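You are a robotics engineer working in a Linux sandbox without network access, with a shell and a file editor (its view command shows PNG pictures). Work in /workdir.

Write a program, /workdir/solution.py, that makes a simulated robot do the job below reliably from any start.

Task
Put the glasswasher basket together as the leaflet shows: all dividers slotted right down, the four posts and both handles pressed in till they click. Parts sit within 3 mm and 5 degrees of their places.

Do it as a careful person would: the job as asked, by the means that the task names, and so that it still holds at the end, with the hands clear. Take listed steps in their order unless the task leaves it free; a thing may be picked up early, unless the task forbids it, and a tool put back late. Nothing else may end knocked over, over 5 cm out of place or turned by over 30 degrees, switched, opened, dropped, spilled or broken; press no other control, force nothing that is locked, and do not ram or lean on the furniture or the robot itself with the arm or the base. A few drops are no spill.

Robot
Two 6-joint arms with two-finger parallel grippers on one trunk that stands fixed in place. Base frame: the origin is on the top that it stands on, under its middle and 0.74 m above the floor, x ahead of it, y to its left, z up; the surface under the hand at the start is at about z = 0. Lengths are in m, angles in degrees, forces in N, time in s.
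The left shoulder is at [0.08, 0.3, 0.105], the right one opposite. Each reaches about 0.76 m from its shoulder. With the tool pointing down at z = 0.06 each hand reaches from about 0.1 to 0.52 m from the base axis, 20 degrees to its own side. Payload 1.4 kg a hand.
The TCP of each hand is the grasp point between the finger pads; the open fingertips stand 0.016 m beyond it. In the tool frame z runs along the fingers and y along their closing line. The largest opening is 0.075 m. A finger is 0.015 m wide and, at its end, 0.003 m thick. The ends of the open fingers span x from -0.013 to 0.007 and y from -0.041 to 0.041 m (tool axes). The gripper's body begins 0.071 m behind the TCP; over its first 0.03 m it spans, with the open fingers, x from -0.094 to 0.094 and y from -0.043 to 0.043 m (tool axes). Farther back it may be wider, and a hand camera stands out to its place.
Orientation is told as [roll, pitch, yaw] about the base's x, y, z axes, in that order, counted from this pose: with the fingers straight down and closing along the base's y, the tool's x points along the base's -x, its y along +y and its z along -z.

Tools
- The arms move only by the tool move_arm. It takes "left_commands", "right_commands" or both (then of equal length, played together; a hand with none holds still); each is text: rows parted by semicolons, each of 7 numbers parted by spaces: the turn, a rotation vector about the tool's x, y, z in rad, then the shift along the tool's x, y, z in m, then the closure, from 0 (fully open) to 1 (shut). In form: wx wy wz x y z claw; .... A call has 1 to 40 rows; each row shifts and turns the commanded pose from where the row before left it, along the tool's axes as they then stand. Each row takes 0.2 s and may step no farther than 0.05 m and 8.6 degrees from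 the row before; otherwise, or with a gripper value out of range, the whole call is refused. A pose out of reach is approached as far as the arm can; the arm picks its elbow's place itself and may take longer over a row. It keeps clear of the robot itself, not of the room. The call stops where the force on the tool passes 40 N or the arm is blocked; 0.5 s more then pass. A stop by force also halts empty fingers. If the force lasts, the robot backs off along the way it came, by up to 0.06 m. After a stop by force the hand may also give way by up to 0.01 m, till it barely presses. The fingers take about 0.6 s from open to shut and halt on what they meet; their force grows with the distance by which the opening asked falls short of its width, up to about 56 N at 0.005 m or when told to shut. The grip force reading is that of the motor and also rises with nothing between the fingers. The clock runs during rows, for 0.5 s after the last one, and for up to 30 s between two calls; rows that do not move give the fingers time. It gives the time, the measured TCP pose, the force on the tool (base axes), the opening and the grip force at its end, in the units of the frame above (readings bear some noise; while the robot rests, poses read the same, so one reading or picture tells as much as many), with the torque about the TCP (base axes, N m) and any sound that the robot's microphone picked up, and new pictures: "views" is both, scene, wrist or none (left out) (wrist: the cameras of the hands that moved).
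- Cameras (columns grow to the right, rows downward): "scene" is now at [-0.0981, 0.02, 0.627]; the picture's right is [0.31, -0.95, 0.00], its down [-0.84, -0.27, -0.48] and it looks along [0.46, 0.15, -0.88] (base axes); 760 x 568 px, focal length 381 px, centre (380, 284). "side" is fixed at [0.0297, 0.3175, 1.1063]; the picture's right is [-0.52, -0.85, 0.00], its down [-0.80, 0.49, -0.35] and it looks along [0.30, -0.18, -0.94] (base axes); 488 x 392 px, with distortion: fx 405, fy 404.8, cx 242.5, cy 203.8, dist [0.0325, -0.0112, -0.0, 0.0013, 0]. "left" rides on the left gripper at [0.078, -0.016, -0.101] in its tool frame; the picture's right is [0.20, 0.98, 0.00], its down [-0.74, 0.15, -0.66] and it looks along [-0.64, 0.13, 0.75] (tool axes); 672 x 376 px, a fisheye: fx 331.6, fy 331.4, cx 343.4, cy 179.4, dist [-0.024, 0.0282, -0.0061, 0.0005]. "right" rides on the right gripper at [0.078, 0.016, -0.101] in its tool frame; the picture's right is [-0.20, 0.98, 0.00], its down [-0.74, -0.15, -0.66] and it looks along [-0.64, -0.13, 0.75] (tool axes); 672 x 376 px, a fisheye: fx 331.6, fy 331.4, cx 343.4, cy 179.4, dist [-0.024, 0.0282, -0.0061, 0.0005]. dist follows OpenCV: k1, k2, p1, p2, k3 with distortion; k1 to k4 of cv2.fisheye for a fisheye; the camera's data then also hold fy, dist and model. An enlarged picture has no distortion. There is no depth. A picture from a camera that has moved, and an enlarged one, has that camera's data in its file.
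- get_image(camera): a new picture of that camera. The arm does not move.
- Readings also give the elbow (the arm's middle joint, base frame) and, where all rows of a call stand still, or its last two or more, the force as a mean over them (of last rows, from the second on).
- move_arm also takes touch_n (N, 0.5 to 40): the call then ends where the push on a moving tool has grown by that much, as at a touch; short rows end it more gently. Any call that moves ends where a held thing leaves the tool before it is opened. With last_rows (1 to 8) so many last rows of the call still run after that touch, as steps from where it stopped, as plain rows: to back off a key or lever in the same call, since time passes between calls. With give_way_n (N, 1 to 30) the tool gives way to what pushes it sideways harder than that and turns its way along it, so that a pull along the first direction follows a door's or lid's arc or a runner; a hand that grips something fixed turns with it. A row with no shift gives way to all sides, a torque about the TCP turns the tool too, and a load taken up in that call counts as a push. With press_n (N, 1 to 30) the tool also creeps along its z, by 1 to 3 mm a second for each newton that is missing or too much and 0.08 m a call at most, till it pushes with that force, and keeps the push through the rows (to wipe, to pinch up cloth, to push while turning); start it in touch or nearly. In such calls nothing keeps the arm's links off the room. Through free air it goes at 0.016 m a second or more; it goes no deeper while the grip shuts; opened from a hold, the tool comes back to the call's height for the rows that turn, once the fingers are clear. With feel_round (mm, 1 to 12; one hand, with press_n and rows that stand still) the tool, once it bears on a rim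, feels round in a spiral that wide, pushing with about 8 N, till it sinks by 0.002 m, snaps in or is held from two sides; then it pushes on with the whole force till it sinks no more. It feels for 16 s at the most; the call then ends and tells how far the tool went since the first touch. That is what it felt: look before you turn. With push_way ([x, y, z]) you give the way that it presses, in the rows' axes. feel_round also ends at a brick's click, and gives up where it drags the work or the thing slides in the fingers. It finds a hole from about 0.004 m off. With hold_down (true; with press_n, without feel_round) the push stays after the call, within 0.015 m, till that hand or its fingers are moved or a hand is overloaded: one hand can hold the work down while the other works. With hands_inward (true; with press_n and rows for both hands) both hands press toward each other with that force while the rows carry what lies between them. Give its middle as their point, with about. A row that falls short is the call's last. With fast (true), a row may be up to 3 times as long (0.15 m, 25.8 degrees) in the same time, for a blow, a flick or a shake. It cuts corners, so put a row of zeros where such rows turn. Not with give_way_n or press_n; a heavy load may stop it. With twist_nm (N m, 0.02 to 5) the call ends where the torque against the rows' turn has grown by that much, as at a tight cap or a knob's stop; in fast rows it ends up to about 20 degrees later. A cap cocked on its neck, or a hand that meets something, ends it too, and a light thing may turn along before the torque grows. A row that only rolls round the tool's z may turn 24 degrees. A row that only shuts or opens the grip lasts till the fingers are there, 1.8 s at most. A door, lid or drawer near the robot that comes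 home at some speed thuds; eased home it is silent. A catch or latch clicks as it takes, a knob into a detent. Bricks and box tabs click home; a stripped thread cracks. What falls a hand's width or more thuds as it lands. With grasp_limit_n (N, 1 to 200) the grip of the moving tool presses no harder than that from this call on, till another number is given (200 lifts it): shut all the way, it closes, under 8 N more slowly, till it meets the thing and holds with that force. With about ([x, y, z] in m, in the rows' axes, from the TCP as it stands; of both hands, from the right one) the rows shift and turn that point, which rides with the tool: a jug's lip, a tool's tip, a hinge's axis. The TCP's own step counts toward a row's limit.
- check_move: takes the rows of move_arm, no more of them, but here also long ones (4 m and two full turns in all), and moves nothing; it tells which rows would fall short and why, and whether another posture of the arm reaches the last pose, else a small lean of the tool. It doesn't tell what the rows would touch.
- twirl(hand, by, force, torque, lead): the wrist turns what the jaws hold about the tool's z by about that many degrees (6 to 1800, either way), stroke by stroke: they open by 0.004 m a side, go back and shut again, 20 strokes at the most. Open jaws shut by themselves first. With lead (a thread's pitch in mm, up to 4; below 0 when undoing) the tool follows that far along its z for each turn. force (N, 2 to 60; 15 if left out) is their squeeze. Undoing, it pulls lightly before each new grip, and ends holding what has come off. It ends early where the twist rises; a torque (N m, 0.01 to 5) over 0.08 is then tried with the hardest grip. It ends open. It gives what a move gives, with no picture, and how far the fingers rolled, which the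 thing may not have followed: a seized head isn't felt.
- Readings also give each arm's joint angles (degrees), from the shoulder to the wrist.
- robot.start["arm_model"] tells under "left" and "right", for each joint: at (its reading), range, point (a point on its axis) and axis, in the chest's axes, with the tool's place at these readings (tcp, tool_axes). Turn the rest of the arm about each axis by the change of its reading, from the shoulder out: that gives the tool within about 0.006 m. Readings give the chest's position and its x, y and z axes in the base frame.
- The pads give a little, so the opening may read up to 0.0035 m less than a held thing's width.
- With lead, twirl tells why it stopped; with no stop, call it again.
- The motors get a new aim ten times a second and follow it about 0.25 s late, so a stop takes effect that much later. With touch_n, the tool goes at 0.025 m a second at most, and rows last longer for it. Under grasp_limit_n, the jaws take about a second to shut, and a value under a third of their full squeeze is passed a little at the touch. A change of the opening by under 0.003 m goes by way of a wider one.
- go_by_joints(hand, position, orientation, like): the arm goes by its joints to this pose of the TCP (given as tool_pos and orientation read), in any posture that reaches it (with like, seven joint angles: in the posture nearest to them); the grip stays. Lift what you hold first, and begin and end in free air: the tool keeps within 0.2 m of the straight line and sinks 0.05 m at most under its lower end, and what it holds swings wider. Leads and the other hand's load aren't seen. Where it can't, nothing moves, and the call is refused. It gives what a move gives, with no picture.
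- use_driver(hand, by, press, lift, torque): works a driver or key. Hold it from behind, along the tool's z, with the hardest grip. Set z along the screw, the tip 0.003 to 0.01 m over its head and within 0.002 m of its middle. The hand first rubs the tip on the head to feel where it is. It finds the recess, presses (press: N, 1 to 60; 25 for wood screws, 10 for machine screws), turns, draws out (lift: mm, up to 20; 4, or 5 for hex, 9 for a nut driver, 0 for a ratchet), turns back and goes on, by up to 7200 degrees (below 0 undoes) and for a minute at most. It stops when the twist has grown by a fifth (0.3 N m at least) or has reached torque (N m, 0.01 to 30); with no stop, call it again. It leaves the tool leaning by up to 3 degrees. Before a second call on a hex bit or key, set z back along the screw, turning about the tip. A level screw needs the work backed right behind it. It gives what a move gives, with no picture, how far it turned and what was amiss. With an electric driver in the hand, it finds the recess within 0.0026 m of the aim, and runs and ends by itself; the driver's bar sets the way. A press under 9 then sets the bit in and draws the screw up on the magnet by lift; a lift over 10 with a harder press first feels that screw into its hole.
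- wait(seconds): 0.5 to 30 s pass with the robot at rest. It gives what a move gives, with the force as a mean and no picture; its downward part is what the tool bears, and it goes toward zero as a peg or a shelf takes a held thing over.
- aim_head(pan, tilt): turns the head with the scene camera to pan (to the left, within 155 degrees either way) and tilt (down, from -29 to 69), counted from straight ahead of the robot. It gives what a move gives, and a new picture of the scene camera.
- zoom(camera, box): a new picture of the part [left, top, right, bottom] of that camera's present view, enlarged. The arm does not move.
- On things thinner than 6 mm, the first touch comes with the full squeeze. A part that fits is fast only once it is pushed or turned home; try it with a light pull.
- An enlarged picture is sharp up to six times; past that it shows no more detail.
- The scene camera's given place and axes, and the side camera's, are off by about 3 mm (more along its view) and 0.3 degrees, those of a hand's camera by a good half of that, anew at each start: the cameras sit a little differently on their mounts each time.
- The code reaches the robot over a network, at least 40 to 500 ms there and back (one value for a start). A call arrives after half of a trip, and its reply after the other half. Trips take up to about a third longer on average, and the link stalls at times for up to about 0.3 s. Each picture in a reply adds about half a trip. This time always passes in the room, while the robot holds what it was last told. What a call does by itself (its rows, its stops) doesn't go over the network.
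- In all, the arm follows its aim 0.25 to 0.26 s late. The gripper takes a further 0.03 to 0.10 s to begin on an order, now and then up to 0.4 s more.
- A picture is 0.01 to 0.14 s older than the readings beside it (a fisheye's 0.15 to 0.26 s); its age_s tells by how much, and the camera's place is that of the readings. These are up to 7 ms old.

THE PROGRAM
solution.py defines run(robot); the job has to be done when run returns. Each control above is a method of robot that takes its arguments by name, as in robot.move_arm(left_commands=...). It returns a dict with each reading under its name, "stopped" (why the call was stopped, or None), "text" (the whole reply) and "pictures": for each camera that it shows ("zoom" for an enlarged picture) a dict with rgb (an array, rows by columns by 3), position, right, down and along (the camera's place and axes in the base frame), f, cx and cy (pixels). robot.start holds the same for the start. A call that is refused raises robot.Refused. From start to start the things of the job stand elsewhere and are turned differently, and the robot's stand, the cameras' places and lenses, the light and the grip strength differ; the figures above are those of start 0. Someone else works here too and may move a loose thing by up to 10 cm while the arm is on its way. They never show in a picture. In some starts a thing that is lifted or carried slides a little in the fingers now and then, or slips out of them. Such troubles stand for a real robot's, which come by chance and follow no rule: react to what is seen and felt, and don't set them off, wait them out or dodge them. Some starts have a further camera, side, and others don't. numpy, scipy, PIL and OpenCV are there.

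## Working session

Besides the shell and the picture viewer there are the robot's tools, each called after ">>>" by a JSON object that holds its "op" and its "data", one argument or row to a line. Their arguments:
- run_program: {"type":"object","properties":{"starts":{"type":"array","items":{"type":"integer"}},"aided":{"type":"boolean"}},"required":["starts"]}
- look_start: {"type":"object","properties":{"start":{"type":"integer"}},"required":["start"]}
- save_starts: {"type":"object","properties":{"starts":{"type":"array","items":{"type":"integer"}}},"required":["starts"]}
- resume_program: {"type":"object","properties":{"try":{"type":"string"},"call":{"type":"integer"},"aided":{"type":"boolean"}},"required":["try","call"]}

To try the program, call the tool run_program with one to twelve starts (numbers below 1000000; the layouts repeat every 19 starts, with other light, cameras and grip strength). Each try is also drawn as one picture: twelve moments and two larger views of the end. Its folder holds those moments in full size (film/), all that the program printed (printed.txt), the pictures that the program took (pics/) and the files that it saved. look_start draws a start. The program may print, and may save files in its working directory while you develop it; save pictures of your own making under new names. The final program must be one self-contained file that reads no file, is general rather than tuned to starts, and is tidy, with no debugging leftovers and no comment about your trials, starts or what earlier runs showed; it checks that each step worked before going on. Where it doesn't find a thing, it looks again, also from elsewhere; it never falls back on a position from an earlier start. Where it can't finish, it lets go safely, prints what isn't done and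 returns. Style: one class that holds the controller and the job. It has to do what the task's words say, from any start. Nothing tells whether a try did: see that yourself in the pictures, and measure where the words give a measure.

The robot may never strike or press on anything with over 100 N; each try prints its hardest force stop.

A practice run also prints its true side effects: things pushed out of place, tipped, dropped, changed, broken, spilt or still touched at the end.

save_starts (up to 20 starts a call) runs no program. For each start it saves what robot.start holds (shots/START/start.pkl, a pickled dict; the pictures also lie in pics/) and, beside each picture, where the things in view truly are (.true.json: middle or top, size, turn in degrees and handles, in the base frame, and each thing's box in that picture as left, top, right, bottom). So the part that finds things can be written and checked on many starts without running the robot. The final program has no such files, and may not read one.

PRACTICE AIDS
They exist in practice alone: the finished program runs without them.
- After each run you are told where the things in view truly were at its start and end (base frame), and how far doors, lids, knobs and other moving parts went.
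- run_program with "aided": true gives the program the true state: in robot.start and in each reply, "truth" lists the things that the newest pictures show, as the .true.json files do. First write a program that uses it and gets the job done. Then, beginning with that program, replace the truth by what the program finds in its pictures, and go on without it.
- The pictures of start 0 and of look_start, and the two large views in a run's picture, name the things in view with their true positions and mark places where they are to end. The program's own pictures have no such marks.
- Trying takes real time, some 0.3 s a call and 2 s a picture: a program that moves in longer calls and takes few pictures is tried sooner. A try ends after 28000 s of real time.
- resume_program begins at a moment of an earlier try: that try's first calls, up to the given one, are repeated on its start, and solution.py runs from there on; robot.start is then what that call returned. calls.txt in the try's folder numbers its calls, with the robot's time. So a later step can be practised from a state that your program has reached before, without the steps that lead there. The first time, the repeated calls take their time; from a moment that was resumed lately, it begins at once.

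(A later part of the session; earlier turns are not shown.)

>>> {"op": "run_program", "data": {
  "starts": [19,28,37,23,35,99,100,101,105,110],
  "aided": true
}}

```text
start 19: the program crashed; ended at 0 s after 0 calls; force stops 0; side effects: none; picture: runs/018_start19/film.png
truly, at the start (base frame, m): glasswasher basket middle [0.302, 0.203, 0.036], turned -87.0 degrees; long divider middle [0.386, 0.543, 0.034], turned 10.0 degrees; long divider middle [0.395, 0.494, 0.034], turned 10.0 degrees; cross divider middle [0.318, -0.073, 0.034], turned -94.0 degrees; cross divider middle [0.315, -0.118, 0.034], turned -94.0 degrees; cross divider middle [0.312, -0.163, 0.034], turned -94.0 degrees; cross divider middle [0.309, -0.208, 0.034], turned -94.0 degrees; stacking post middle [0.501, -0.085, 0.052], turned -94.0 degrees; stacking post middle [0.498, -0.13, 0.052], turned -94.0 degrees; stacking post middle [0.495, -0.175, 0.052], turned -94.0 degrees; stacking post middle [0.492, -0.22, 0.052], turned -94.0 degrees; basket handle middle [0.291, 0.598, 0.039], turned -80.0 degrees; basket handle middle [0.459, 0.626, 0.039], turned -80.0 degrees; basket post pan middle [0.356, -0.143, 0.012], turned -94.0 degrees; glasswasher basket leaflet middle [0.605, 0.2, 0.133], turned -92.0 degrees; basket handle pan middle [0.384, 0.558, 0.012], turned -80.0 degrees
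truly, at the end (base frame, m): glasswasher basket middle [0.302, 0.203, 0.036], turned -87.0 degrees; long divider middle [0.386, 0.543, 0.034], turned 10.0 degrees; long divider middle [0.395, 0.494, 0.034], turned 10.0 degrees; cross divider middle [0.318, -0.073, 0.034], turned -94.0 degrees; cross divider middle [0.315, -0.118, 0.034], turned -94.0 degrees; cross divider middle [0.312, -0.163, 0.034], turned -94.0 degrees; cross divider middle [0.309, -0.208, 0.034], turned -94.0 degrees; stacking post middle [0.501, -0.085, 0.052], turned -94.0 degrees; stacking post middle [0.498, -0.13, 0.052], turned -94.0 degrees; stacking post middle [0.495, -0.175, 0.052], turned -94.0 degrees; stacking post middle [0.492, -0.22, 0.052], turned -94.0 degrees; basket handle middle [0.291, 0.598, 0.039], turned -80.0 degrees; basket handle middle [0.459, 0.626, 0.039], turned -80.0 degrees; basket post pan middle [0.356, -0.143, 0.012], turned -94.0 degrees; glasswasher basket leaflet middle [0.605, 0.2, 0.133], turned -92.0 degrees; basket handle pan middle [0.384, 0.558, 0.012], turned -80.0 degrees
Traceback (most recent call last):
  File "solution.py", line 1485, in guarded
    try: f()
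         ~^^
  File "solution.py", line 1379, in run
    self.survey()
    ~~~~~~~~~~~^^
  File "solution.py", line 1456, in f
    if name not in ('learn_hand', 'route', 'plan'): say(name, '#%d' % s.robot.n, *[getattr(x, 'name', getattr(x, 'side', '')) or (x[:3, 3] * 1e3 if isinstance(x, np.ndarray) and x.shape == (4, 4) else '') for x in a])
                                                    ~~~^^^^^^^^^^^^^^^^^^^^^^^^^^^^^^^^^^^^^^^^^^^^^^^^^^^^^^^^^^^^^^^^^^^^^^^^^^^^^^^^^^^^^^^^^^^^^^^^^^^^^^^^^^^^^^^^^^^^^^^^^^^^^^^^^^^^^^^^^^^^^^^^^^^^^^^^^^^^^^^^^^
  File "solution.py", line 1403, in say
    def say(*a): print(*a, file=LOG)
                 ~~~~~^^^^^^^^^^^^^^
TypeError: print() got an unexpected keyword argument 'file'

During handling of the above exception, another exception occurred:

Traceback (most recent call last):
  File "solution.py", line 1489, in run
    job = Debug(robot); guarded(job, job.run)
                        ~~~~~~~^^^^^^^^^^^^^^
  File "solution.py", line 1486, in guarded
    except Exception as e: say(traceback.format_exc()); print('ERR', repr(e)[:200])
                           ~~~^^^^^^^^^^^^^^^^^^^^^^^^
  File "solution.py", line 1403, in say
    def say(*a): print(*a, file=LOG)
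                 ~~~~~^^^^^^^^^^^^^^
TypeError: print() got an unexpected keyword argument 'file'

start 28: the program crashed; ended at 0 s after 0 calls; force stops 0; side effects: none; picture: runs/018_start28/film.png
truly, at the start (base frame, m): glasswasher basket middle [0.328, 0.215, 0.036], turned -87.0 degrees; long divider middle [0.353, 0.545, 0.034], turned 7.0 degrees; long divider middle [0.359, 0.495, 0.034], turned 7.0 degrees; cross divider middle [0.309, -0.063, 0.034], turned -91.0 degrees; cross divider middle [0.308, -0.108, 0.034], turned -91.0 degrees; cross divider middle [0.308, -0.153, 0.034], turned -91.0 degrees; cross divider middle [0.307, -0.198, 0.034], turned -91.0 degrees; stacking post middle [0.492, -0.065, 0.052], turned -91.0 degrees; stacking post middle [0.491, -0.11, 0.052], turned -91.0 degrees; stacking post middle [0.491, -0.155, 0.052], turned -91.0 degrees; stacking post middle [0.49, -0.2, 0.052], turned -91.0 degrees; basket handle middle [0.26, 0.605, 0.039], turned -83.0 degrees; basket handle middle [0.429, 0.624, 0.039], turned -83.0 degrees; basket post pan middle [0.351, -0.131, 0.012], turned -91.0 degrees; glasswasher basket leaflet middle [0.616, 0.209, 0.133], turned -88.0 degrees; basket handle pan middle [0.351, 0.56, 0.012], turned -83.0 degrees
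truly, at the end (base frame, m): glasswasher basket middle [0.328, 0.215, 0.036], turned -87.0 degrees; long divider middle [0.353, 0.545, 0.034], turned 7.0 degrees; long divider middle [0.359, 0.495, 0.034], turned 7.0 degrees; cross divider middle [0.309, -0.063, 0.034], turned -91.0 degrees; cross divider middle [0.308, -0.108, 0.034], turned -91.0 degrees; cross divider middle [0.308, -0.153, 0.034], turned -91.0 degrees; cross divider middle [0.307, -0.198, 0.034], turned -91.0 degrees; stacking post middle [0.492, -0.065, 0.052], turned -91.0 degrees; stacking post middle [0.491, -0.11, 0.052], turned -91.0 degrees; stacking post middle [0.491, -0.155, 0.052], turned -91.0 degrees; stacking post middle [0.49, -0.2, 0.052], turned -91.0 degrees; basket handle middle [0.26, 0.605, 0.039], turned -83.0 degrees; basket handle middle [0.429, 0.624, 0.039], turned -83.0 degrees; basket post pan middle [0.351, -0.131, 0.012], turned -91.0 degrees; glasswasher basket leaflet middle [0.616, 0.209, 0.133], turned -88.0 degrees; basket handle pan middle [0.351, 0.56, 0.012], turned -83.0 degrees
Traceback (most recent call last):
  File "solution.py", line 1485, in guarded
    try: f()
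         ~^^
  File "solution.py", line 1379, in run
    self.survey()
    ~~~~~~~~~~~^^
  File "solution.py", line 1456, in f
    if name not in ('learn_hand', 'route', 'plan'): say(name, '#%d' % s.robot.n, *[getattr(x, 'name', getattr(x, 'side', '')) or (x[:3, 3] * 1e3 if isinstance(x, np.ndarray) and x.shape == (4, 4) else '') for x in a])
                                                    ~~~^^^^^^^^^^^^^^^^^^^^^^^^^^^^^^^^^^^^^^^^^^^^^^^^^^^^^^^^^^^^^^^^^^^^^^^^^^^^^^^^^^^^^^^^^^^^^^^^^^^^^^^^^^^^^^^^^^^^^^^^^^^^^^^^^^^^^^^^^^^^^^^^^^^^^^^^^^^^^^^^^^
  File "solution.py", line 1403, in say
    def say(*a): print(*a, file=LOG)
                 ~~~~~^^^^^^^^^^^^^^
TypeError: print() got an unexpected keyword argument 'file'

During handling of the above exception, another exception occurred:

Traceback (most recent call last):
  File "solution.py", line 1489, in run
    job = Debug(robot); guarded(job, job.run)
                        ~~~~~~~^^^^^^^^^^^^^^
  File "solution.py", line 1486, in guarded
    except Exception as e: say(traceback.format_exc()); print('ERR', repr(e)[:200])
                           ~~~^^^^^^^^^^^^^^^^^^^^^^^^
  File "solution.py", line 1403, in say
    def say(*a): print(*a, file=LOG)
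                 ~~~~~^^^^^^^^^^^^^^
TypeError: print() got an unexpected keyword argument 'file'

start 37: the program crashed; ended at 0 s after 0 calls; force stops 0; side effects: none; picture: runs/018_start37/film.png
truly, at the start (base frame, m): glasswasher basket middle [0.317, 0.108, 0.036], turned -84.0 degrees; long divider middle [0.389, 0.446, 0.034], turned 6.0 degrees; long divider middle [0.394, 0.396, 0.034], turned 6.0 degrees; cross divider middle [0.326, -0.179, 0.034], turned -93.0 degrees; cross divider middle [0.324, -0.224, 0.034], turned -93.0 degrees; cross divider middle [0.322, -0.269, 0.034], turned -93.0 degrees; cross divider middle [0.32, -0.313, 0.034], turned -93.0 degrees; stacking post middle [0.509, -0.187, 0.052], turned -93.0 degrees; stacking post middle [0.507, -0.232, 0.052], turned -93.0 degrees; stacking post middle [0.505, -0.277, 0.052], turned -93.0 degrees; stacking post middle [0.503, -0.322, 0.052], turned -93.0 degrees; basket handle middle [0.297, 0.508, 0.039], turned -84.0 degrees; basket handle middle [0.467, 0.524, 0.039], turned -84.0 degrees; basket post pan middle [0.366, -0.248, 0.012], turned -93.0 degrees; basket handle pan middle [0.387, 0.461, 0.012], turned -84.0 degrees; glasswasher basket leaflet middle [0.616, 0.102, 0.133], turned -90.0 degrees
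truly, at the end (base frame, m): glasswasher basket middle [0.317, 0.108, 0.036], turned -84.0 degrees; long divider middle [0.389, 0.446, 0.034], turned 6.0 degrees; long divider middle [0.394, 0.396, 0.034], turned 6.0 degrees; cross divider middle [0.326, -0.179, 0.034], turned -93.0 degrees; cross divider middle [0.324, -0.224, 0.034], turned -93.0 degrees; cross divider middle [0.322, -0.269, 0.034], turned -93.0 degrees; cross divider middle [0.32, -0.313, 0.034], turned -93.0 degrees; stacking post middle [0.509, -0.187, 0.052], turned -93.0 degrees; stacking post middle [0.507, -0.232, 0.052], turned -93.0 degrees; stacking post middle [0.505, -0.277, 0.052], turned -93.0 degrees; stacking post middle [0.503, -0.322, 0.052], turned -93.0 degrees; basket handle middle [0.297, 0.508, 0.039], turned -84.0 degrees; basket handle middle [0.467, 0.524, 0.039], turned -84.0 degrees; basket post pan middle [0.366, -0.248, 0.012], turned -93.0 degrees; basket handle pan middle [0.387, 0.461, 0.012], turned -84.0 degrees; glasswasher basket leaflet middle [0.616, 0.102, 0.133], turned -90.0 degrees
Traceback (most recent call last):
  File "solution.py", line 1485, in guarded
    try: f()
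         ~^^
  File "solution.py", line 1379, in run
    self.survey()
    ~~~~~~~~~~~^^
  File "solution.py", line 1456, in f
    if name not in ('learn_hand', 'route', 'plan'): say(name, '#%d' % s.robot.n, *[getattr(x, 'name', getattr(x, 'side', '')) or (x[:3, 3] * 1e3 if isinstance(x, np.ndarray) and x.shape == (4, 4) else '') for x in a])
                                                    ~~~^^^^^^^^^^^^^^^^^^^^^^^^^^^^^^^^^^^^^^^^^^^^^^^^^^^^^^^^^^^^^^^^^^^^^^^^^^^^^^^^^^^^^^^^^^^^^^^^^^^^^^^^^^^^^^^^^^^^^^^^^^^^^^^^^^^^^^^^^^^^^^^^^^^^^^^^^^^^^^^^^^
  File "solution.py", line 1403, in say
    def say(*a): print(*a, file=LOG)
                 ~~~~~^^^^^^^^^^^^^^
TypeError: print() got an unexpected keyword argument 'file'

During handling of the above exception, another exception occurred:

Traceback (most recent call last):
  File "solution.py", line 1489, in run
    job = Debug(robot); guarded(job, job.run)
                        ~~~~~~~^^^^^^^^^^^^^^
  File "solution.py", line 1486, in guarded
    except Exception as e: say(traceback.format_exc()); print('ERR', repr(e)[:200])
                           ~~~^^^^^^^^^^^^^^^^^^^^^^^^
  File "solution.py", line 1403, in say
    def say(*a): print(*a, file=LOG)
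                 ~~~~~^^^^^^^^^^^^^^
TypeError: print() got an unexpected keyword argument 'file'

start 23: the program crashed; ended at 0 s after 0 calls; force stops 0; side effects: none; picture: runs/018_start23/film.png
truly, at the start (base frame, m): glasswasher basket middle [0.299, 0.049, 0.036], turned -91.0 degrees; long divider middle [0.321, 0.374, 0.034], turned -1.0 degrees; long divider middle [0.32, 0.324, 0.034], turned -1.0 degrees; cross divider middle [0.276, -0.214, 0.034], turned -91.0 degrees; cross divider middle [0.275, -0.259, 0.034], turned -91.0 degrees; cross divider middle [0.274, -0.304, 0.034], turned -91.0 degrees; cross divider middle [0.273, -0.349, 0.034], turned -91.0 degrees; stacking post middle [0.459, -0.218, 0.052], turned -91.0 degrees; stacking post middle [0.458, -0.263, 0.052], turned -91.0 degrees; stacking post middle [0.457, -0.308, 0.052], turned -91.0 degrees; stacking post middle [0.456, -0.353, 0.052], turned -91.0 degrees; basket handle middle [0.237, 0.445, 0.039], turned -91.0 degrees; basket handle middle [0.407, 0.443, 0.039], turned -91.0 degrees; basket post pan middle [0.318, -0.282, 0.012], turned -91.0 degrees; basket handle pan middle [0.321, 0.389, 0.012], turned -91.0 degrees; glasswasher basket leaflet middle [0.575, 0.05, 0.133], turned -90.0 degrees
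truly, at the end (base frame, m): glasswasher basket middle [0.299, 0.049, 0.036], turned -91.0 degrees; long divider middle [0.321, 0.374, 0.034], turned -1.0 degrees; long divider middle [0.32, 0.324, 0.034], turned -1.0 degrees; cross divider middle [0.276, -0.214, 0.034], turned -91.0 degrees; cross divider middle [0.275, -0.259, 0.034], turned -91.0 degrees; cross divider middle [0.274, -0.304, 0.034], turned -91.0 degrees; cross divider middle [0.273, -0.349, 0.034], turned -91.0 degrees; stacking post middle [0.459, -0.218, 0.052], turned -91.0 degrees; stacking post middle [0.458, -0.263, 0.052], turned -91.0 degrees; stacking post middle [0.457, -0.308, 0.052], turned -91.0 degrees; stacking post middle [0.456, -0.353, 0.052], turned -91.0 degrees; basket handle middle [0.237, 0.445, 0.039], turned -91.0 degrees; basket handle middle [0.407, 0.443, 0.039], turned -91.0 degrees; basket post pan middle [0.318, -0.282, 0.012], turned -91.0 degrees; basket handle pan middle [0.321, 0.389, 0.012], turned -91.0 degrees; glasswasher basket leaflet middle [0.575, 0.05, 0.133], turned -90.0 degrees
Traceback (most recent call last):
  File "solution.py", line 1485, in guarded
    try: f()
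         ~^^
  File "solution.py", line 1379, in run
    self.survey()
    ~~~~~~~~~~~^^
  File "solution.py", line 1456, in f
    if name not in ('learn_hand', 'route', 'plan'): say(name, '#%d' % s.robot.n, *[getattr(x, 'name', getattr(x, 'side', '')) or (x[:3, 3] * 1e3 if isinstance(x, np.ndarray) and x.shape == (4, 4) else '') for x in a])
                                                    ~~~^^^^^^^^^^^^^^^^^^^^^^^^^^^^^^^^^^^^^^^^^^^^^^^^^^^^^^^^^^^^^^^^^^^^^^^^^^^^^^^^^^^^^^^^^^^^^^^^^^^^^^^^^^^^^^^^^^^^^^^^^^^^^^^^^^^^^^^^^^^^^^^^^^^^^^^^^^^^^^^^^^
  File "solution.py", line 1403, in say
    def say(*a): print(*a, file=LOG)
                 ~~~~~^^^^^^^^^^^^^^
TypeError: print() got an unexpected keyword argument 'file'

During handling of the above exception, another exception occurred:

Traceback (most recent call last):
  File "solution.py", line 1489, in run
    job = Debug(robot); guarded(job, job.run)
                        ~~~~~~~^^^^^^^^^^^^^^
  File "solution.py", line 1486, in guarded
    except Exception as e: say(traceback.format_exc()); print('ERR', repr(e)[:200])
                           ~~~^^^^^^^^^^^^^^^^^^^^^^^^
  File "solution.py", line 1403, in say
    def say(*a): print(*a, file=LOG)
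                 ~~~~~^^^^^^^^^^^^^^
TypeError: print() got an unexpected keyword argument 'file'

start 35: the program crashed; ended at 0 s after 0 calls; force stops 0; side effects: none; picture: runs/018_start35/film.png
truly, at the start (base frame, m): glasswasher basket middle [0.355, 0.132, 0.036], turned -142.0 degrees; long divider middle [0.643, 0.336, 0.034], turned -37.0 degrees; long divider middle [0.613, 0.296, 0.034], turned -37.0 degrees; cross divider middle [0.205, -0.097, 0.034], turned -139.0 degrees; cross divider middle [0.171, -0.126, 0.034], turned -139.0 degrees; cross divider middle [0.136, -0.155, 0.034], turned -139.0 degrees; cross divider middle [0.102, -0.185, 0.034], turned -139.0 degrees; stacking post middle [0.324, -0.236, 0.052], turned -139.0 degrees; stacking post middle [0.289, -0.265, 0.052], turned -139.0 degrees; stacking post middle [0.255, -0.294, 0.052], turned -139.0 degrees; stacking post middle [0.221, -0.324, 0.052], turned -139.0 degrees; basket handle middle [0.617, 0.443, 0.039], turned -127.0 degrees; basket handle middle [0.753, 0.341, 0.039], turned -127.0 degrees; basket post pan middle [0.181, -0.173, 0.012], turned -139.0 degrees; basket handle pan middle [0.652, 0.348, 0.012], turned -127.0 degrees; glasswasher basket leaflet middle [0.586, -0.09, 0.133], turned -134.0 degrees
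truly, at the end (base frame, m): glasswasher basket middle [0.355, 0.132, 0.036], turned -142.0 degrees; long divider middle [0.643, 0.336, 0.034], turned -37.0 degrees; long divider middle [0.613, 0.296, 0.034], turned -37.0 degrees; cross divider middle [0.205, -0.097, 0.034], turned -139.0 degrees; cross divider middle [0.171, -0.126, 0.034], turned -139.0 degrees; cross divider middle [0.136, -0.155, 0.034], turned -139.0 degrees; cross divider middle [0.102, -0.185, 0.034], turned -139.0 degrees; stacking post middle [0.324, -0.236, 0.052], turned -139.0 degrees; stacking post middle [0.289, -0.265, 0.052], turned -139.0 degrees; stacking post middle [0.255, -0.294, 0.052], turned -139.0 degrees; stacking post middle [0.221, -0.324, 0.052], turned -139.0 degrees; basket handle middle [0.617, 0.443, 0.039], turned -127.0 degrees; basket handle middle [0.753, 0.341, 0.039], turned -127.0 degrees; basket post pan middle [0.181, -0.173, 0.012], turned -139.0 degrees; basket handle pan middle [0.652, 0.348, 0.012], turned -127.0 degrees; glasswasher basket leaflet middle [0.586, -0.09, 0.133], turned -134.0 degrees
Traceback (most recent call last):
  File "solution.py", line 1485, in guarded
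    try: f()
         ~^^
  File "solution.py", line 1379, in run
    self.survey()
    ~~~~~~~~~~~^^
  File "solution.py", line 1456, in f
    if name not in ('learn_hand', 'route', 'plan'): say(name, '#%d' % s.robot.n, *[getattr(x, 'name', getattr(x, 'side', '')) or (x[:3, 3] * 1e3 if isinstance(x, np.ndarray) and x.shape == (4, 4) else '') for x in a])
                                                    ~~~^^^^^^^^^^^^^^^^^^^^^^^^^^^^^^^^^^^^^^^^^^^^^^^^^^^^^^^^^^^^^^^^^^^^^^^^^^^^^^^^^^^^^^^^^^^^^^^^^^^^^^^^^^^^^^^^^^^^^^^^^^^^^^^^^^^^^^^^^^^^^^^^^^^^^^^^^^^^^^^^^^
  File "solution.py", line 1403, in say
    def say(*a): print(*a, file=LOG)
                 ~~~~~^^^^^^^^^^^^^^
TypeError: print() got an unexpected keyword argument 'file'

During handling of the above exception, another exception occurred:

Traceback (most recent call last):
  File "solution.py", line 1489, in run
    job = Debug(robot); guarded(job, job.run)
                        ~~~~~~~^^^^^^^^^^^^^^
  File "solution.py", line 1486, in guarded
    except Exception as e: say(traceback.format_exc()); print('ERR', repr(e)[:200])
                           ~~~^^^^^^^^^^^^^^^^^^^^^^^^
  File "solution.py", line 1403, in say
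    def say(*a): print(*a, file=LOG)
                 ~~~~~^^^^^^^^^^^^^^
TypeError: print() got an unexpected keyword argument 'file'

start 99: the program crashed; ended at 0 s after 0 calls; force stops 0; side effects: none; picture: runs/018_start99/film.png
truly, at the start (base frame, m): glasswasher basket middle [0.299, 0.049, 0.036], turned -91.0 degrees; long divider middle [0.321, 0.374, 0.034], turned -1.0 degrees; long divider middle [0.32, 0.324, 0.034], turned -1.0 degrees; cross divider middle [0.276, -0.214, 0.034], turned -91.0 degrees; cross divider middle [0.275, -0.259, 0.034], turned -91.0 degrees; cross divider middle [0.274, -0.304, 0.034], turned -91.0 degrees; cross divider middle [0.273, -0.349, 0.034], turned -91.0 degrees; stacking post middle [0.459, -0.218, 0.052], turned -91.0 degrees; stacking post middle [0.458, -0.263, 0.052], turned -91.0 degrees; stacking post middle [0.457, -0.308, 0.052], turned -91.0 degrees; stacking post middle [0.456, -0.353, 0.052], turned -91.0 degrees; basket handle middle [0.237, 0.445, 0.039], turned -91.0 degrees; basket handle middle [0.407, 0.443, 0.039], turned -91.0 degrees; basket post pan middle [0.318, -0.282, 0.012], turned -91.0 degrees; basket handle pan middle [0.321, 0.389, 0.012], turned -91.0 degrees; glasswasher basket leaflet middle [0.575, 0.05, 0.133], turned -90.0 degrees
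truly, at the end (base frame, m): glasswasher basket middle [0.299, 0.049, 0.036], turned -91.0 degrees; long divider middle [0.321, 0.374, 0.034], turned -1.0 degrees; long divider middle [0.32, 0.324, 0.034], turned -1.0 degrees; cross divider middle [0.276, -0.214, 0.034], turned -91.0 degrees; cross divider middle [0.275, -0.259, 0.034], turned -91.0 degrees; cross divider middle [0.274, -0.304, 0.034], turned -91.0 degrees; cross divider middle [0.273, -0.349, 0.034], turned -91.0 degrees; stacking post middle [0.459, -0.218, 0.052], turned -91.0 degrees; stacking post middle [0.458, -0.263, 0.052], turned -91.0 degrees; stacking post middle [0.457, -0.308, 0.052], turned -91.0 degrees; stacking post middle [0.456, -0.353, 0.052], turned -91.0 degrees; basket handle middle [0.237, 0.445, 0.039], turned -91.0 degrees; basket handle middle [0.407, 0.443, 0.039], turned -91.0 degrees; basket post pan middle [0.318, -0.282, 0.012], turned -91.0 degrees; basket handle pan middle [0.321, 0.389, 0.012], turned -91.0 degrees; glasswasher basket leaflet middle [0.575, 0.05, 0.133], turned -90.0 degrees
Traceback (most recent call last):
  File "solution.py", line 1485, in guarded
    try: f()
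         ~^^
  File "solution.py", line 1379, in run
    self.survey()
    ~~~~~~~~~~~^^
  File "solution.py", line 1456, in f
    if name not in ('learn_hand', 'route', 'plan'): say(name, '#%d' % s.robot.n, *[getattr(x, 'name', getattr(x, 'side', '')) or (x[:3, 3] * 1e3 if isinstance(x, np.ndarray) and x.shape == (4, 4) else '') for x in a])
                                                    ~~~^^^^^^^^^^^^^^^^^^^^^^^^^^^^^^^^^^^^^^^^^^^^^^^^^^^^^^^^^^^^^^^^^^^^^^^^^^^^^^^^^^^^^^^^^^^^^^^^^^^^^^^^^^^^^^^^^^^^^^^^^^^^^^^^^^^^^^^^^^^^^^^^^^^^^^^^^^^^^^^^^^
  File "solution.py", line 1403, in say
    def say(*a): print(*a, file=LOG)
                 ~~~~~^^^^^^^^^^^^^^
TypeError: print() got an unexpected keyword argument 'file'

During handling of the above exception, another exception occurred:

Traceback (most recent call last):
  File "solution.py", line 1489, in run
    job = Debug(robot); guarded(job, job.run)
                        ~~~~~~~^^^^^^^^^^^^^^
  File "solution.py", line 1486, in guarded
    except Exception as e: say(traceback.format_exc()); print('ERR', repr(e)[:200])
                           ~~~^^^^^^^^^^^^^^^^^^^^^^^^
  File "solution.py", line 1403, in say
    def say(*a): print(*a, file=LOG)
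                 ~~~~~^^^^^^^^^^^^^^
TypeError: print() got an unexpected keyword argument 'file'

start 100: the program crashed; ended at 0 s after 0 calls; force stops 0; side effects: none; picture: runs/018_start100/film.png
truly, at the start (base frame, m): glasswasher basket middle [0.351, 0.009, 0.036], turned -94.0 degrees; long divider middle [0.352, 0.338, 0.034], turned 1.0 degrees; long divider middle [0.352, 0.288, 0.034], turned 1.0 degrees; cross divider middle [0.307, -0.272, 0.034], turned -94.0 degrees; cross divider middle [0.304, -0.317, 0.034], turned -94.0 degrees; cross divider middle [0.302, -0.362, 0.034], turned -94.0 degrees; cross divider middle [0.299, -0.407, 0.034], turned -94.0 degrees; stacking post middle [0.49, -0.284, 0.052], turned -94.0 degrees; stacking post middle [0.487, -0.329, 0.052], turned -94.0 degrees; stacking post middle [0.484, -0.374, 0.052], turned -94.0 degrees; stacking post middle [0.481, -0.419, 0.052], turned -94.0 degrees; basket handle middle [0.266, 0.406, 0.039], turned -89.0 degrees; basket handle middle [0.436, 0.409, 0.039], turned -89.0 degrees; basket handle pan middle [0.351, 0.353, 0.012], turned -89.0 degrees; basket post pan middle [0.346, -0.342, 0.012], turned -94.0 degrees; glasswasher basket leaflet middle [0.627, 0.015, 0.133], turned -91.0 degrees
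truly, at the end (base frame, m): glasswasher basket middle [0.351, 0.009, 0.036], turned -94.0 degrees; long divider middle [0.352, 0.338, 0.034], turned 1.0 degrees; long divider middle [0.352, 0.288, 0.034], turned 1.0 degrees; cross divider middle [0.307, -0.272, 0.034], turned -94.0 degrees; cross divider middle [0.304, -0.317, 0.034], turned -94.0 degrees; cross divider middle [0.302, -0.362, 0.034], turned -94.0 degrees; cross divider middle [0.299, -0.407, 0.034], turned -94.0 degrees; stacking post middle [0.49, -0.284, 0.052], turned -94.0 degrees; stacking post middle [0.487, -0.329, 0.052], turned -94.0 degrees; stacking post middle [0.484, -0.374, 0.052], turned -94.0 degrees; stacking post middle [0.481, -0.419, 0.052], turned -94.0 degrees; basket handle middle [0.266, 0.406, 0.039], turned -89.0 degrees; basket handle middle [0.436, 0.409, 0.039], turned -89.0 degrees; basket handle pan middle [0.351, 0.353, 0.012], turned -89.0 degrees; basket post pan middle [0.346, -0.342, 0.012], turned -94.0 degrees; glasswasher basket leaflet middle [0.627, 0.015, 0.133], turned -91.0 degrees
Traceback (most recent call last):
  File "solution.py", line 1485, in guarded
    try: f()
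         ~^^
  File "solution.py", line 1379, in run
    self.survey()
    ~~~~~~~~~~~^^
  File "solution.py", line 1456, in f
    if name not in ('learn_hand', 'route', 'plan'): say(name, '#%d' % s.robot.n, *[getattr(x, 'name', getattr(x, 'side', '')) or (x[:3, 3] * 1e3 if isinstance(x, np.ndarray) and x.shape == (4, 4) else '') for x in a])
                                                    ~~~^^^^^^^^^^^^^^^^^^^^^^^^^^^^^^^^^^^^^^^^^^^^^^^^^^^^^^^^^^^^^^^^^^^^^^^^^^^^^^^^^^^^^^^^^^^^^^^^^^^^^^^^^^^^^^^^^^^^^^^^^^^^^^^^^^^^^^^^^^^^^^^^^^^^^^^^^^^^^^^^^^
  File "solution.py", line 1403, in say
    def say(*a): print(*a, file=LOG)
                 ~~~~~^^^^^^^^^^^^^^
TypeError: print() got an unexpected keyword argument 'file'

During handling of the above exception, another exception occurred:

Traceback (most recent call last):
  File "solution.py", line 1489, in run
    job = Debug(robot); guarded(job, job.run)
                        ~~~~~~~^^^^^^^^^^^^^^
  File "solution.py", line 1486, in guarded
    except Exception as e: say(traceback.format_exc()); print('ERR', repr(e)[:200])
                           ~~~^^^^^^^^^^^^^^^^^^^^^^^^
  File "solution.py", line 1403, in say
    def say(*a): print(*a, file=LOG)
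                 ~~~~~^^^^^^^^^^^^^^
TypeError: print() got an unexpected keyword argument 'file'

start 101: the program crashed; ended at 0 s after 0 calls; force stops 0; side effects: none; picture: runs/018_start101/film.png
truly, at the start (base frame, m): glasswasher basket middle [0.312, 0.005, 0.036], turned -84.0 degrees; long divider middle [0.39, 0.341, 0.034], turned -1.0 degrees; long divider middle [0.389, 0.291, 0.034], turned -1.0 degrees; cross divider middle [0.331, -0.278, 0.034], turned -91.0 degrees; cross divider middle [0.33, -0.323, 0.034], turned -91.0 degrees; cross divider middle [0.329, -0.368, 0.034], turned -91.0 degrees; cross divider middle [0.328, -0.413, 0.034], turned -91.0 degrees; stacking post middle [0.514, -0.282, 0.052], turned -91.0 degrees; stacking post middle [0.513, -0.327, 0.052], turned -91.0 degrees; stacking post middle [0.512, -0.372, 0.052], turned -91.0 degrees; stacking post middle [0.511, -0.417, 0.052], turned -91.0 degrees; basket handle middle [0.306, 0.412, 0.039], turned -91.0 degrees; basket handle middle [0.476, 0.409, 0.039], turned -91.0 degrees; basket handle pan middle [0.39, 0.356, 0.012], turned -91.0 degrees; basket post pan middle [0.372, -0.346, 0.012], turned -91.0 degrees; glasswasher basket leaflet middle [0.613, 0.014, 0.133], turned -89.0 degrees
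truly, at the end (base frame, m): glasswasher basket middle [0.312, 0.005, 0.036], turned -84.0 degrees; long divider middle [0.39, 0.341, 0.034], turned -1.0 degrees; long divider middle [0.389, 0.291, 0.034], turned -1.0 degrees; cross divider middle [0.331, -0.278, 0.034], turned -91.0 degrees; cross divider middle [0.33, -0.323, 0.034], turned -91.0 degrees; cross divider middle [0.329, -0.368, 0.034], turned -91.0 degrees; cross divider middle [0.328, -0.413, 0.034], turned -91.0 degrees; stacking post middle [0.514, -0.282, 0.052], turned -91.0 degrees; stacking post middle [0.513, -0.327, 0.052], turned -91.0 degrees; stacking post middle [0.512, -0.372, 0.052], turned -91.0 degrees; stacking post middle [0.511, -0.417, 0.052], turned -91.0 degrees; basket handle middle [0.306, 0.412, 0.039], turned -91.0 degrees; basket handle middle [0.476, 0.409, 0.039], turned -91.0 degrees; basket handle pan middle [0.39, 0.356, 0.012], turned -91.0 degrees; basket post pan middle [0.372, -0.346, 0.012], turned -91.0 degrees; glasswasher basket leaflet middle [0.613, 0.014, 0.133], turned -89.0 degrees
Traceback (most recent call last):
  File "solution.py", line 1485, in guarded
    try: f()
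         ~^^
  File "solution.py", line 1379, in run
    self.survey()
    ~~~~~~~~~~~^^
  File "solution.py", line 1456, in f
    if name not in ('learn_hand', 'route', 'plan'): say(name, '#%d' % s.robot.n, *[getattr(x, 'name', getattr(x, 'side', '')) or (x[:3, 3] * 1e3 if isinstance(x, np.ndarray) and x.shape == (4, 4) else '') for x in a])
                                                    ~~~^^^^^^^^^^^^^^^^^^^^^^^^^^^^^^^^^^^^^^^^^^^^^^^^^^^^^^^^^^^^^^^^^^^^^^^^^^^^^^^^^^^^^^^^^^^^^^^^^^^^^^^^^^^^^^^^^^^^^^^^^^^^^^^^^^^^^^^^^^^^^^^^^^^^^^^^^^^^^^^^^^
  File "solution.py", line 1403, in say
    def say(*a): print(*a, file=LOG)
                 ~~~~~^^^^^^^^^^^^^^
TypeError: print() got an unexpected keyword argument 'file'

During handling of the above exception, another exception occurred:

Traceback (most recent call last):
  File "solution.py", line 1489, in run
    job = Debug(robot); guarded(job, job.run)
                        ~~~~~~~^^^^^^^^^^^^^^
  File "solution.py", line 1486, in guarded
    except Exception as e: say(traceback.format_exc()); print('ERR', repr(e)[:200])
                           ~~~^^^^^^^^^^^^^^^^^^^^^^^^
  File "solution.py", line 1403, in say
    def say(*a): print(*a, file=LOG)
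                 ~~~~~^^^^^^^^^^^^^^
TypeError: print() got an unexpected keyword argument 'file'

start 105: the program crashed; ended at 0 s after 0 calls; force stops 0; side effects: none; picture: runs/018_start105/film.png
truly, at the start (base frame, m): glasswasher basket middle [0.333, 0.047, 0.036], turned -93.0 degrees; long divider middle [0.389, 0.374, 0.034], turned -1.0 degrees; long divider middle [0.389, 0.324, 0.034], turned -1.0 degrees; cross divider middle [0.34, -0.211, 0.034], turned -90.0 degrees; cross divider middle [0.341, -0.256, 0.034], turned -90.0 degrees; cross divider middle [0.341, -0.301, 0.034], turned -90.0 degrees; cross divider middle [0.341, -0.346, 0.034], turned -90.0 degrees; stacking post middle [0.523, -0.21, 0.052], turned -90.0 degrees; stacking post middle [0.524, -0.255, 0.052], turned -90.0 degrees; stacking post middle [0.524, -0.3, 0.052], turned -90.0 degrees; stacking post middle [0.524, -0.345, 0.052], turned -90.0 degrees; basket handle middle [0.305, 0.446, 0.039], turned -91.0 degrees; basket handle middle [0.475, 0.443, 0.039], turned -91.0 degrees; basket post pan middle [0.384, -0.278, 0.012], turned -90.0 degrees; basket handle pan middle [0.39, 0.389, 0.012], turned -91.0 degrees; glasswasher basket leaflet middle [0.623, 0.057, 0.133], turned -92.0 degrees
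truly, at the end (base frame, m): glasswasher basket middle [0.333, 0.047, 0.036], turned -93.0 degrees; long divider middle [0.389, 0.374, 0.034], turned -1.0 degrees; long divider middle [0.389, 0.324, 0.034], turned -1.0 degrees; cross divider middle [0.34, -0.211, 0.034], turned -90.0 degrees; cross divider middle [0.341, -0.256, 0.034], turned -90.0 degrees; cross divider middle [0.341, -0.301, 0.034], turned -90.0 degrees; cross divider middle [0.341, -0.346, 0.034], turned -90.0 degrees; stacking post middle [0.523, -0.21, 0.052], turned -90.0 degrees; stacking post middle [0.524, -0.255, 0.052], turned -90.0 degrees; stacking post middle [0.524, -0.3, 0.052], turned -90.0 degrees; stacking post middle [0.524, -0.345, 0.052], turned -90.0 degrees; basket handle middle [0.305, 0.446, 0.039], turned -91.0 degrees; basket handle middle [0.475, 0.443, 0.039], turned -91.0 degrees; basket post pan middle [0.384, -0.278, 0.012], turned -90.0 degrees; basket handle pan middle [0.39, 0.389, 0.012], turned -91.0 degrees; glasswasher basket leaflet middle [0.623, 0.057, 0.133], turned -92.0 degrees
Traceback (most recent call last):
  File "solution.py", line 1485, in guarded
    try: f()
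         ~^^
  File "solution.py", line 1379, in run
    self.survey()
    ~~~~~~~~~~~^^
  File "solution.py", line 1456, in f
    if name not in ('learn_hand', 'route', 'plan'): say(name, '#%d' % s.robot.n, *[getattr(x, 'name', getattr(x, 'side', '')) or (x[:3, 3] * 1e3 if isinstance(x, np.ndarray) and x.shape == (4, 4) else '') for x in a])
                                                    ~~~^^^^^^^^^^^^^^^^^^^^^^^^^^^^^^^^^^^^^^^^^^^^^^^^^^^^^^^^^^^^^^^^^^^^^^^^^^^^^^^^^^^^^^^^^^^^^^^^^^^^^^^^^^^^^^^^^^^^^^^^^^^^^^^^^^^^^^^^^^^^^^^^^^^^^^^^^^^^^^^^^^
  File "solution.py", line 1403, in say
    def say(*a): print(*a, file=LOG)
                 ~~~~~^^^^^^^^^^^^^^
TypeError: print() got an unexpected keyword argument 'file'

During handling of the above exception, another exception occurred:

Traceback (most recent call last):
  File "solution.py", line 1489, in run
    job = Debug(robot); guarded(job, job.run)
                        ~~~~~~~^^^^^^^^^^^^^^
  File "solution.py", line 1486, in guarded
    except Exception as e: say(traceback.format_exc()); print('ERR', repr(e)[:200])
                           ~~~^^^^^^^^^^^^^^^^^^^^^^^^
  File "solution.py", line 1403, in say
    def say(*a): print(*a, file=LOG)
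                 ~~~~~^^^^^^^^^^^^^^
TypeError: print() got an unexpected keyword argument 'file'

start 110: the program crashed; ended at 0 s after 0 calls; force stops 0; side effects: none; picture: runs/018_start110/film.png
truly, at the start (base frame, m): glasswasher basket middle [0.306, -0.01, 0.036], turned -89.0 degrees; long divider middle [0.375, 0.338, 0.034], turned -3.0 degrees; long divider middle [0.372, 0.288, 0.034], turned -3.0 degrees; cross divider middle [0.349, -0.273, 0.034], turned -93.0 degrees; cross divider middle [0.347, -0.318, 0.034], turned -93.0 degrees; cross divider middle [0.344, -0.363, 0.034], turned -93.0 degrees; cross divider middle [0.341, -0.408, 0.034], turned -93.0 degrees; stacking post middle [0.532, -0.284, 0.052], turned -93.0 degrees; stacking post middle [0.529, -0.328, 0.052], turned -93.0 degrees; stacking post middle [0.527, -0.373, 0.052], turned -93.0 degrees; stacking post middle [0.524, -0.418, 0.052], turned -93.0 degrees; basket handle middle [0.294, 0.412, 0.039], turned -93.0 degrees; basket handle middle [0.463, 0.403, 0.039], turned -93.0 degrees; basket handle pan middle [0.376, 0.353, 0.012], turned -93.0 degrees; basket post pan middle [0.388, -0.343, 0.012], turned -93.0 degrees; glasswasher basket leaflet middle [0.629, 0.002, 0.133], turned -90.0 degrees
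truly, at the end (base frame, m): glasswasher basket middle [0.306, -0.01, 0.036], turned -89.0 degrees; long divider middle [0.375, 0.338, 0.034], turned -3.0 degrees; long divider middle [0.372, 0.288, 0.034], turned -3.0 degrees; cross divider middle [0.349, -0.273, 0.034], turned -93.0 degrees; cross divider middle [0.347, -0.318, 0.034], turned -93.0 degrees; cross divider middle [0.344, -0.363, 0.034], turned -93.0 degrees; cross divider middle [0.341, -0.408, 0.034], turned -93.0 degrees; stacking post middle [0.532, -0.284, 0.052], turned -93.0 degrees; stacking post middle [0.529, -0.328, 0.052], turned -93.0 degrees; stacking post middle [0.527, -0.373, 0.052], turned -93.0 degrees; stacking post middle [0.524, -0.418, 0.052], turned -93.0 degrees; basket handle middle [0.294, 0.412, 0.039], turned -93.0 degrees; basket handle middle [0.463, 0.403, 0.039], turned -93.0 degrees; basket handle pan middle [0.376, 0.353, 0.012], turned -93.0 degrees; basket post pan middle [0.388, -0.343, 0.012], turned -93.0 degrees; glasswasher basket leaflet middle [0.629, 0.002, 0.133], turned -90.0 degrees
Traceback (most recent call last):
  File "solution.py", line 1485, in guarded
    try: f()
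         ~^^
  File "solution.py", line 1379, in run
    self.survey()
    ~~~~~~~~~~~^^
  File "solution.py", line 1456, in f
    if name not in ('learn_hand', 'route', 'plan'): say(name, '#%d' % s.robot.n, *[getattr(x, 'name', getattr(x, 'side', '')) or (x[:3, 3] * 1e3 if isinstance(x, np.ndarray) and x.shape == (4, 4) else '') for x in a])
                                                    ~~~^^^^^^^^^^^^^^^^^^^^^^^^^^^^^^^^^^^^^^^^^^^^^^^^^^^^^^^^^^^^^^^^^^^^^^^^^^^^^^^^^^^^^^^^^^^^^^^^^^^^^^^^^^^^^^^^^^^^^^^^^^^^^^^^^^^^^^^^^^^^^^^^^^^^^^^^^^^^^^^^^^
  File "solution.py", line 1403, in say
    def say(*a): print(*a, file=LOG)
                 ~~~~~^^^^^^^^^^^^^^
TypeError: print() got an unexpected keyword argument 'file'

During handling of the above exception, another exception occurred:

Traceback (most recent call last):
  File "solution.py", line 1489, in run
    job = Debug(robot); guarded(job, job.run)
                        ~~~~~~~^^^^^^^^^^^^^^
  File "solution.py", line 1486, in guarded
    except Exception as e: say(traceback.format_exc()); print('ERR', repr(e)[:200])
                           ~~~^^^^^^^^^^^^^^^^^^^^^^^^
  File "solution.py", line 1403, in say
    def say(*a): print(*a, file=LOG)
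                 ~~~~~^^^^^^^^^^^^^^
TypeError: print() got an unexpected keyword argument 'file'
```

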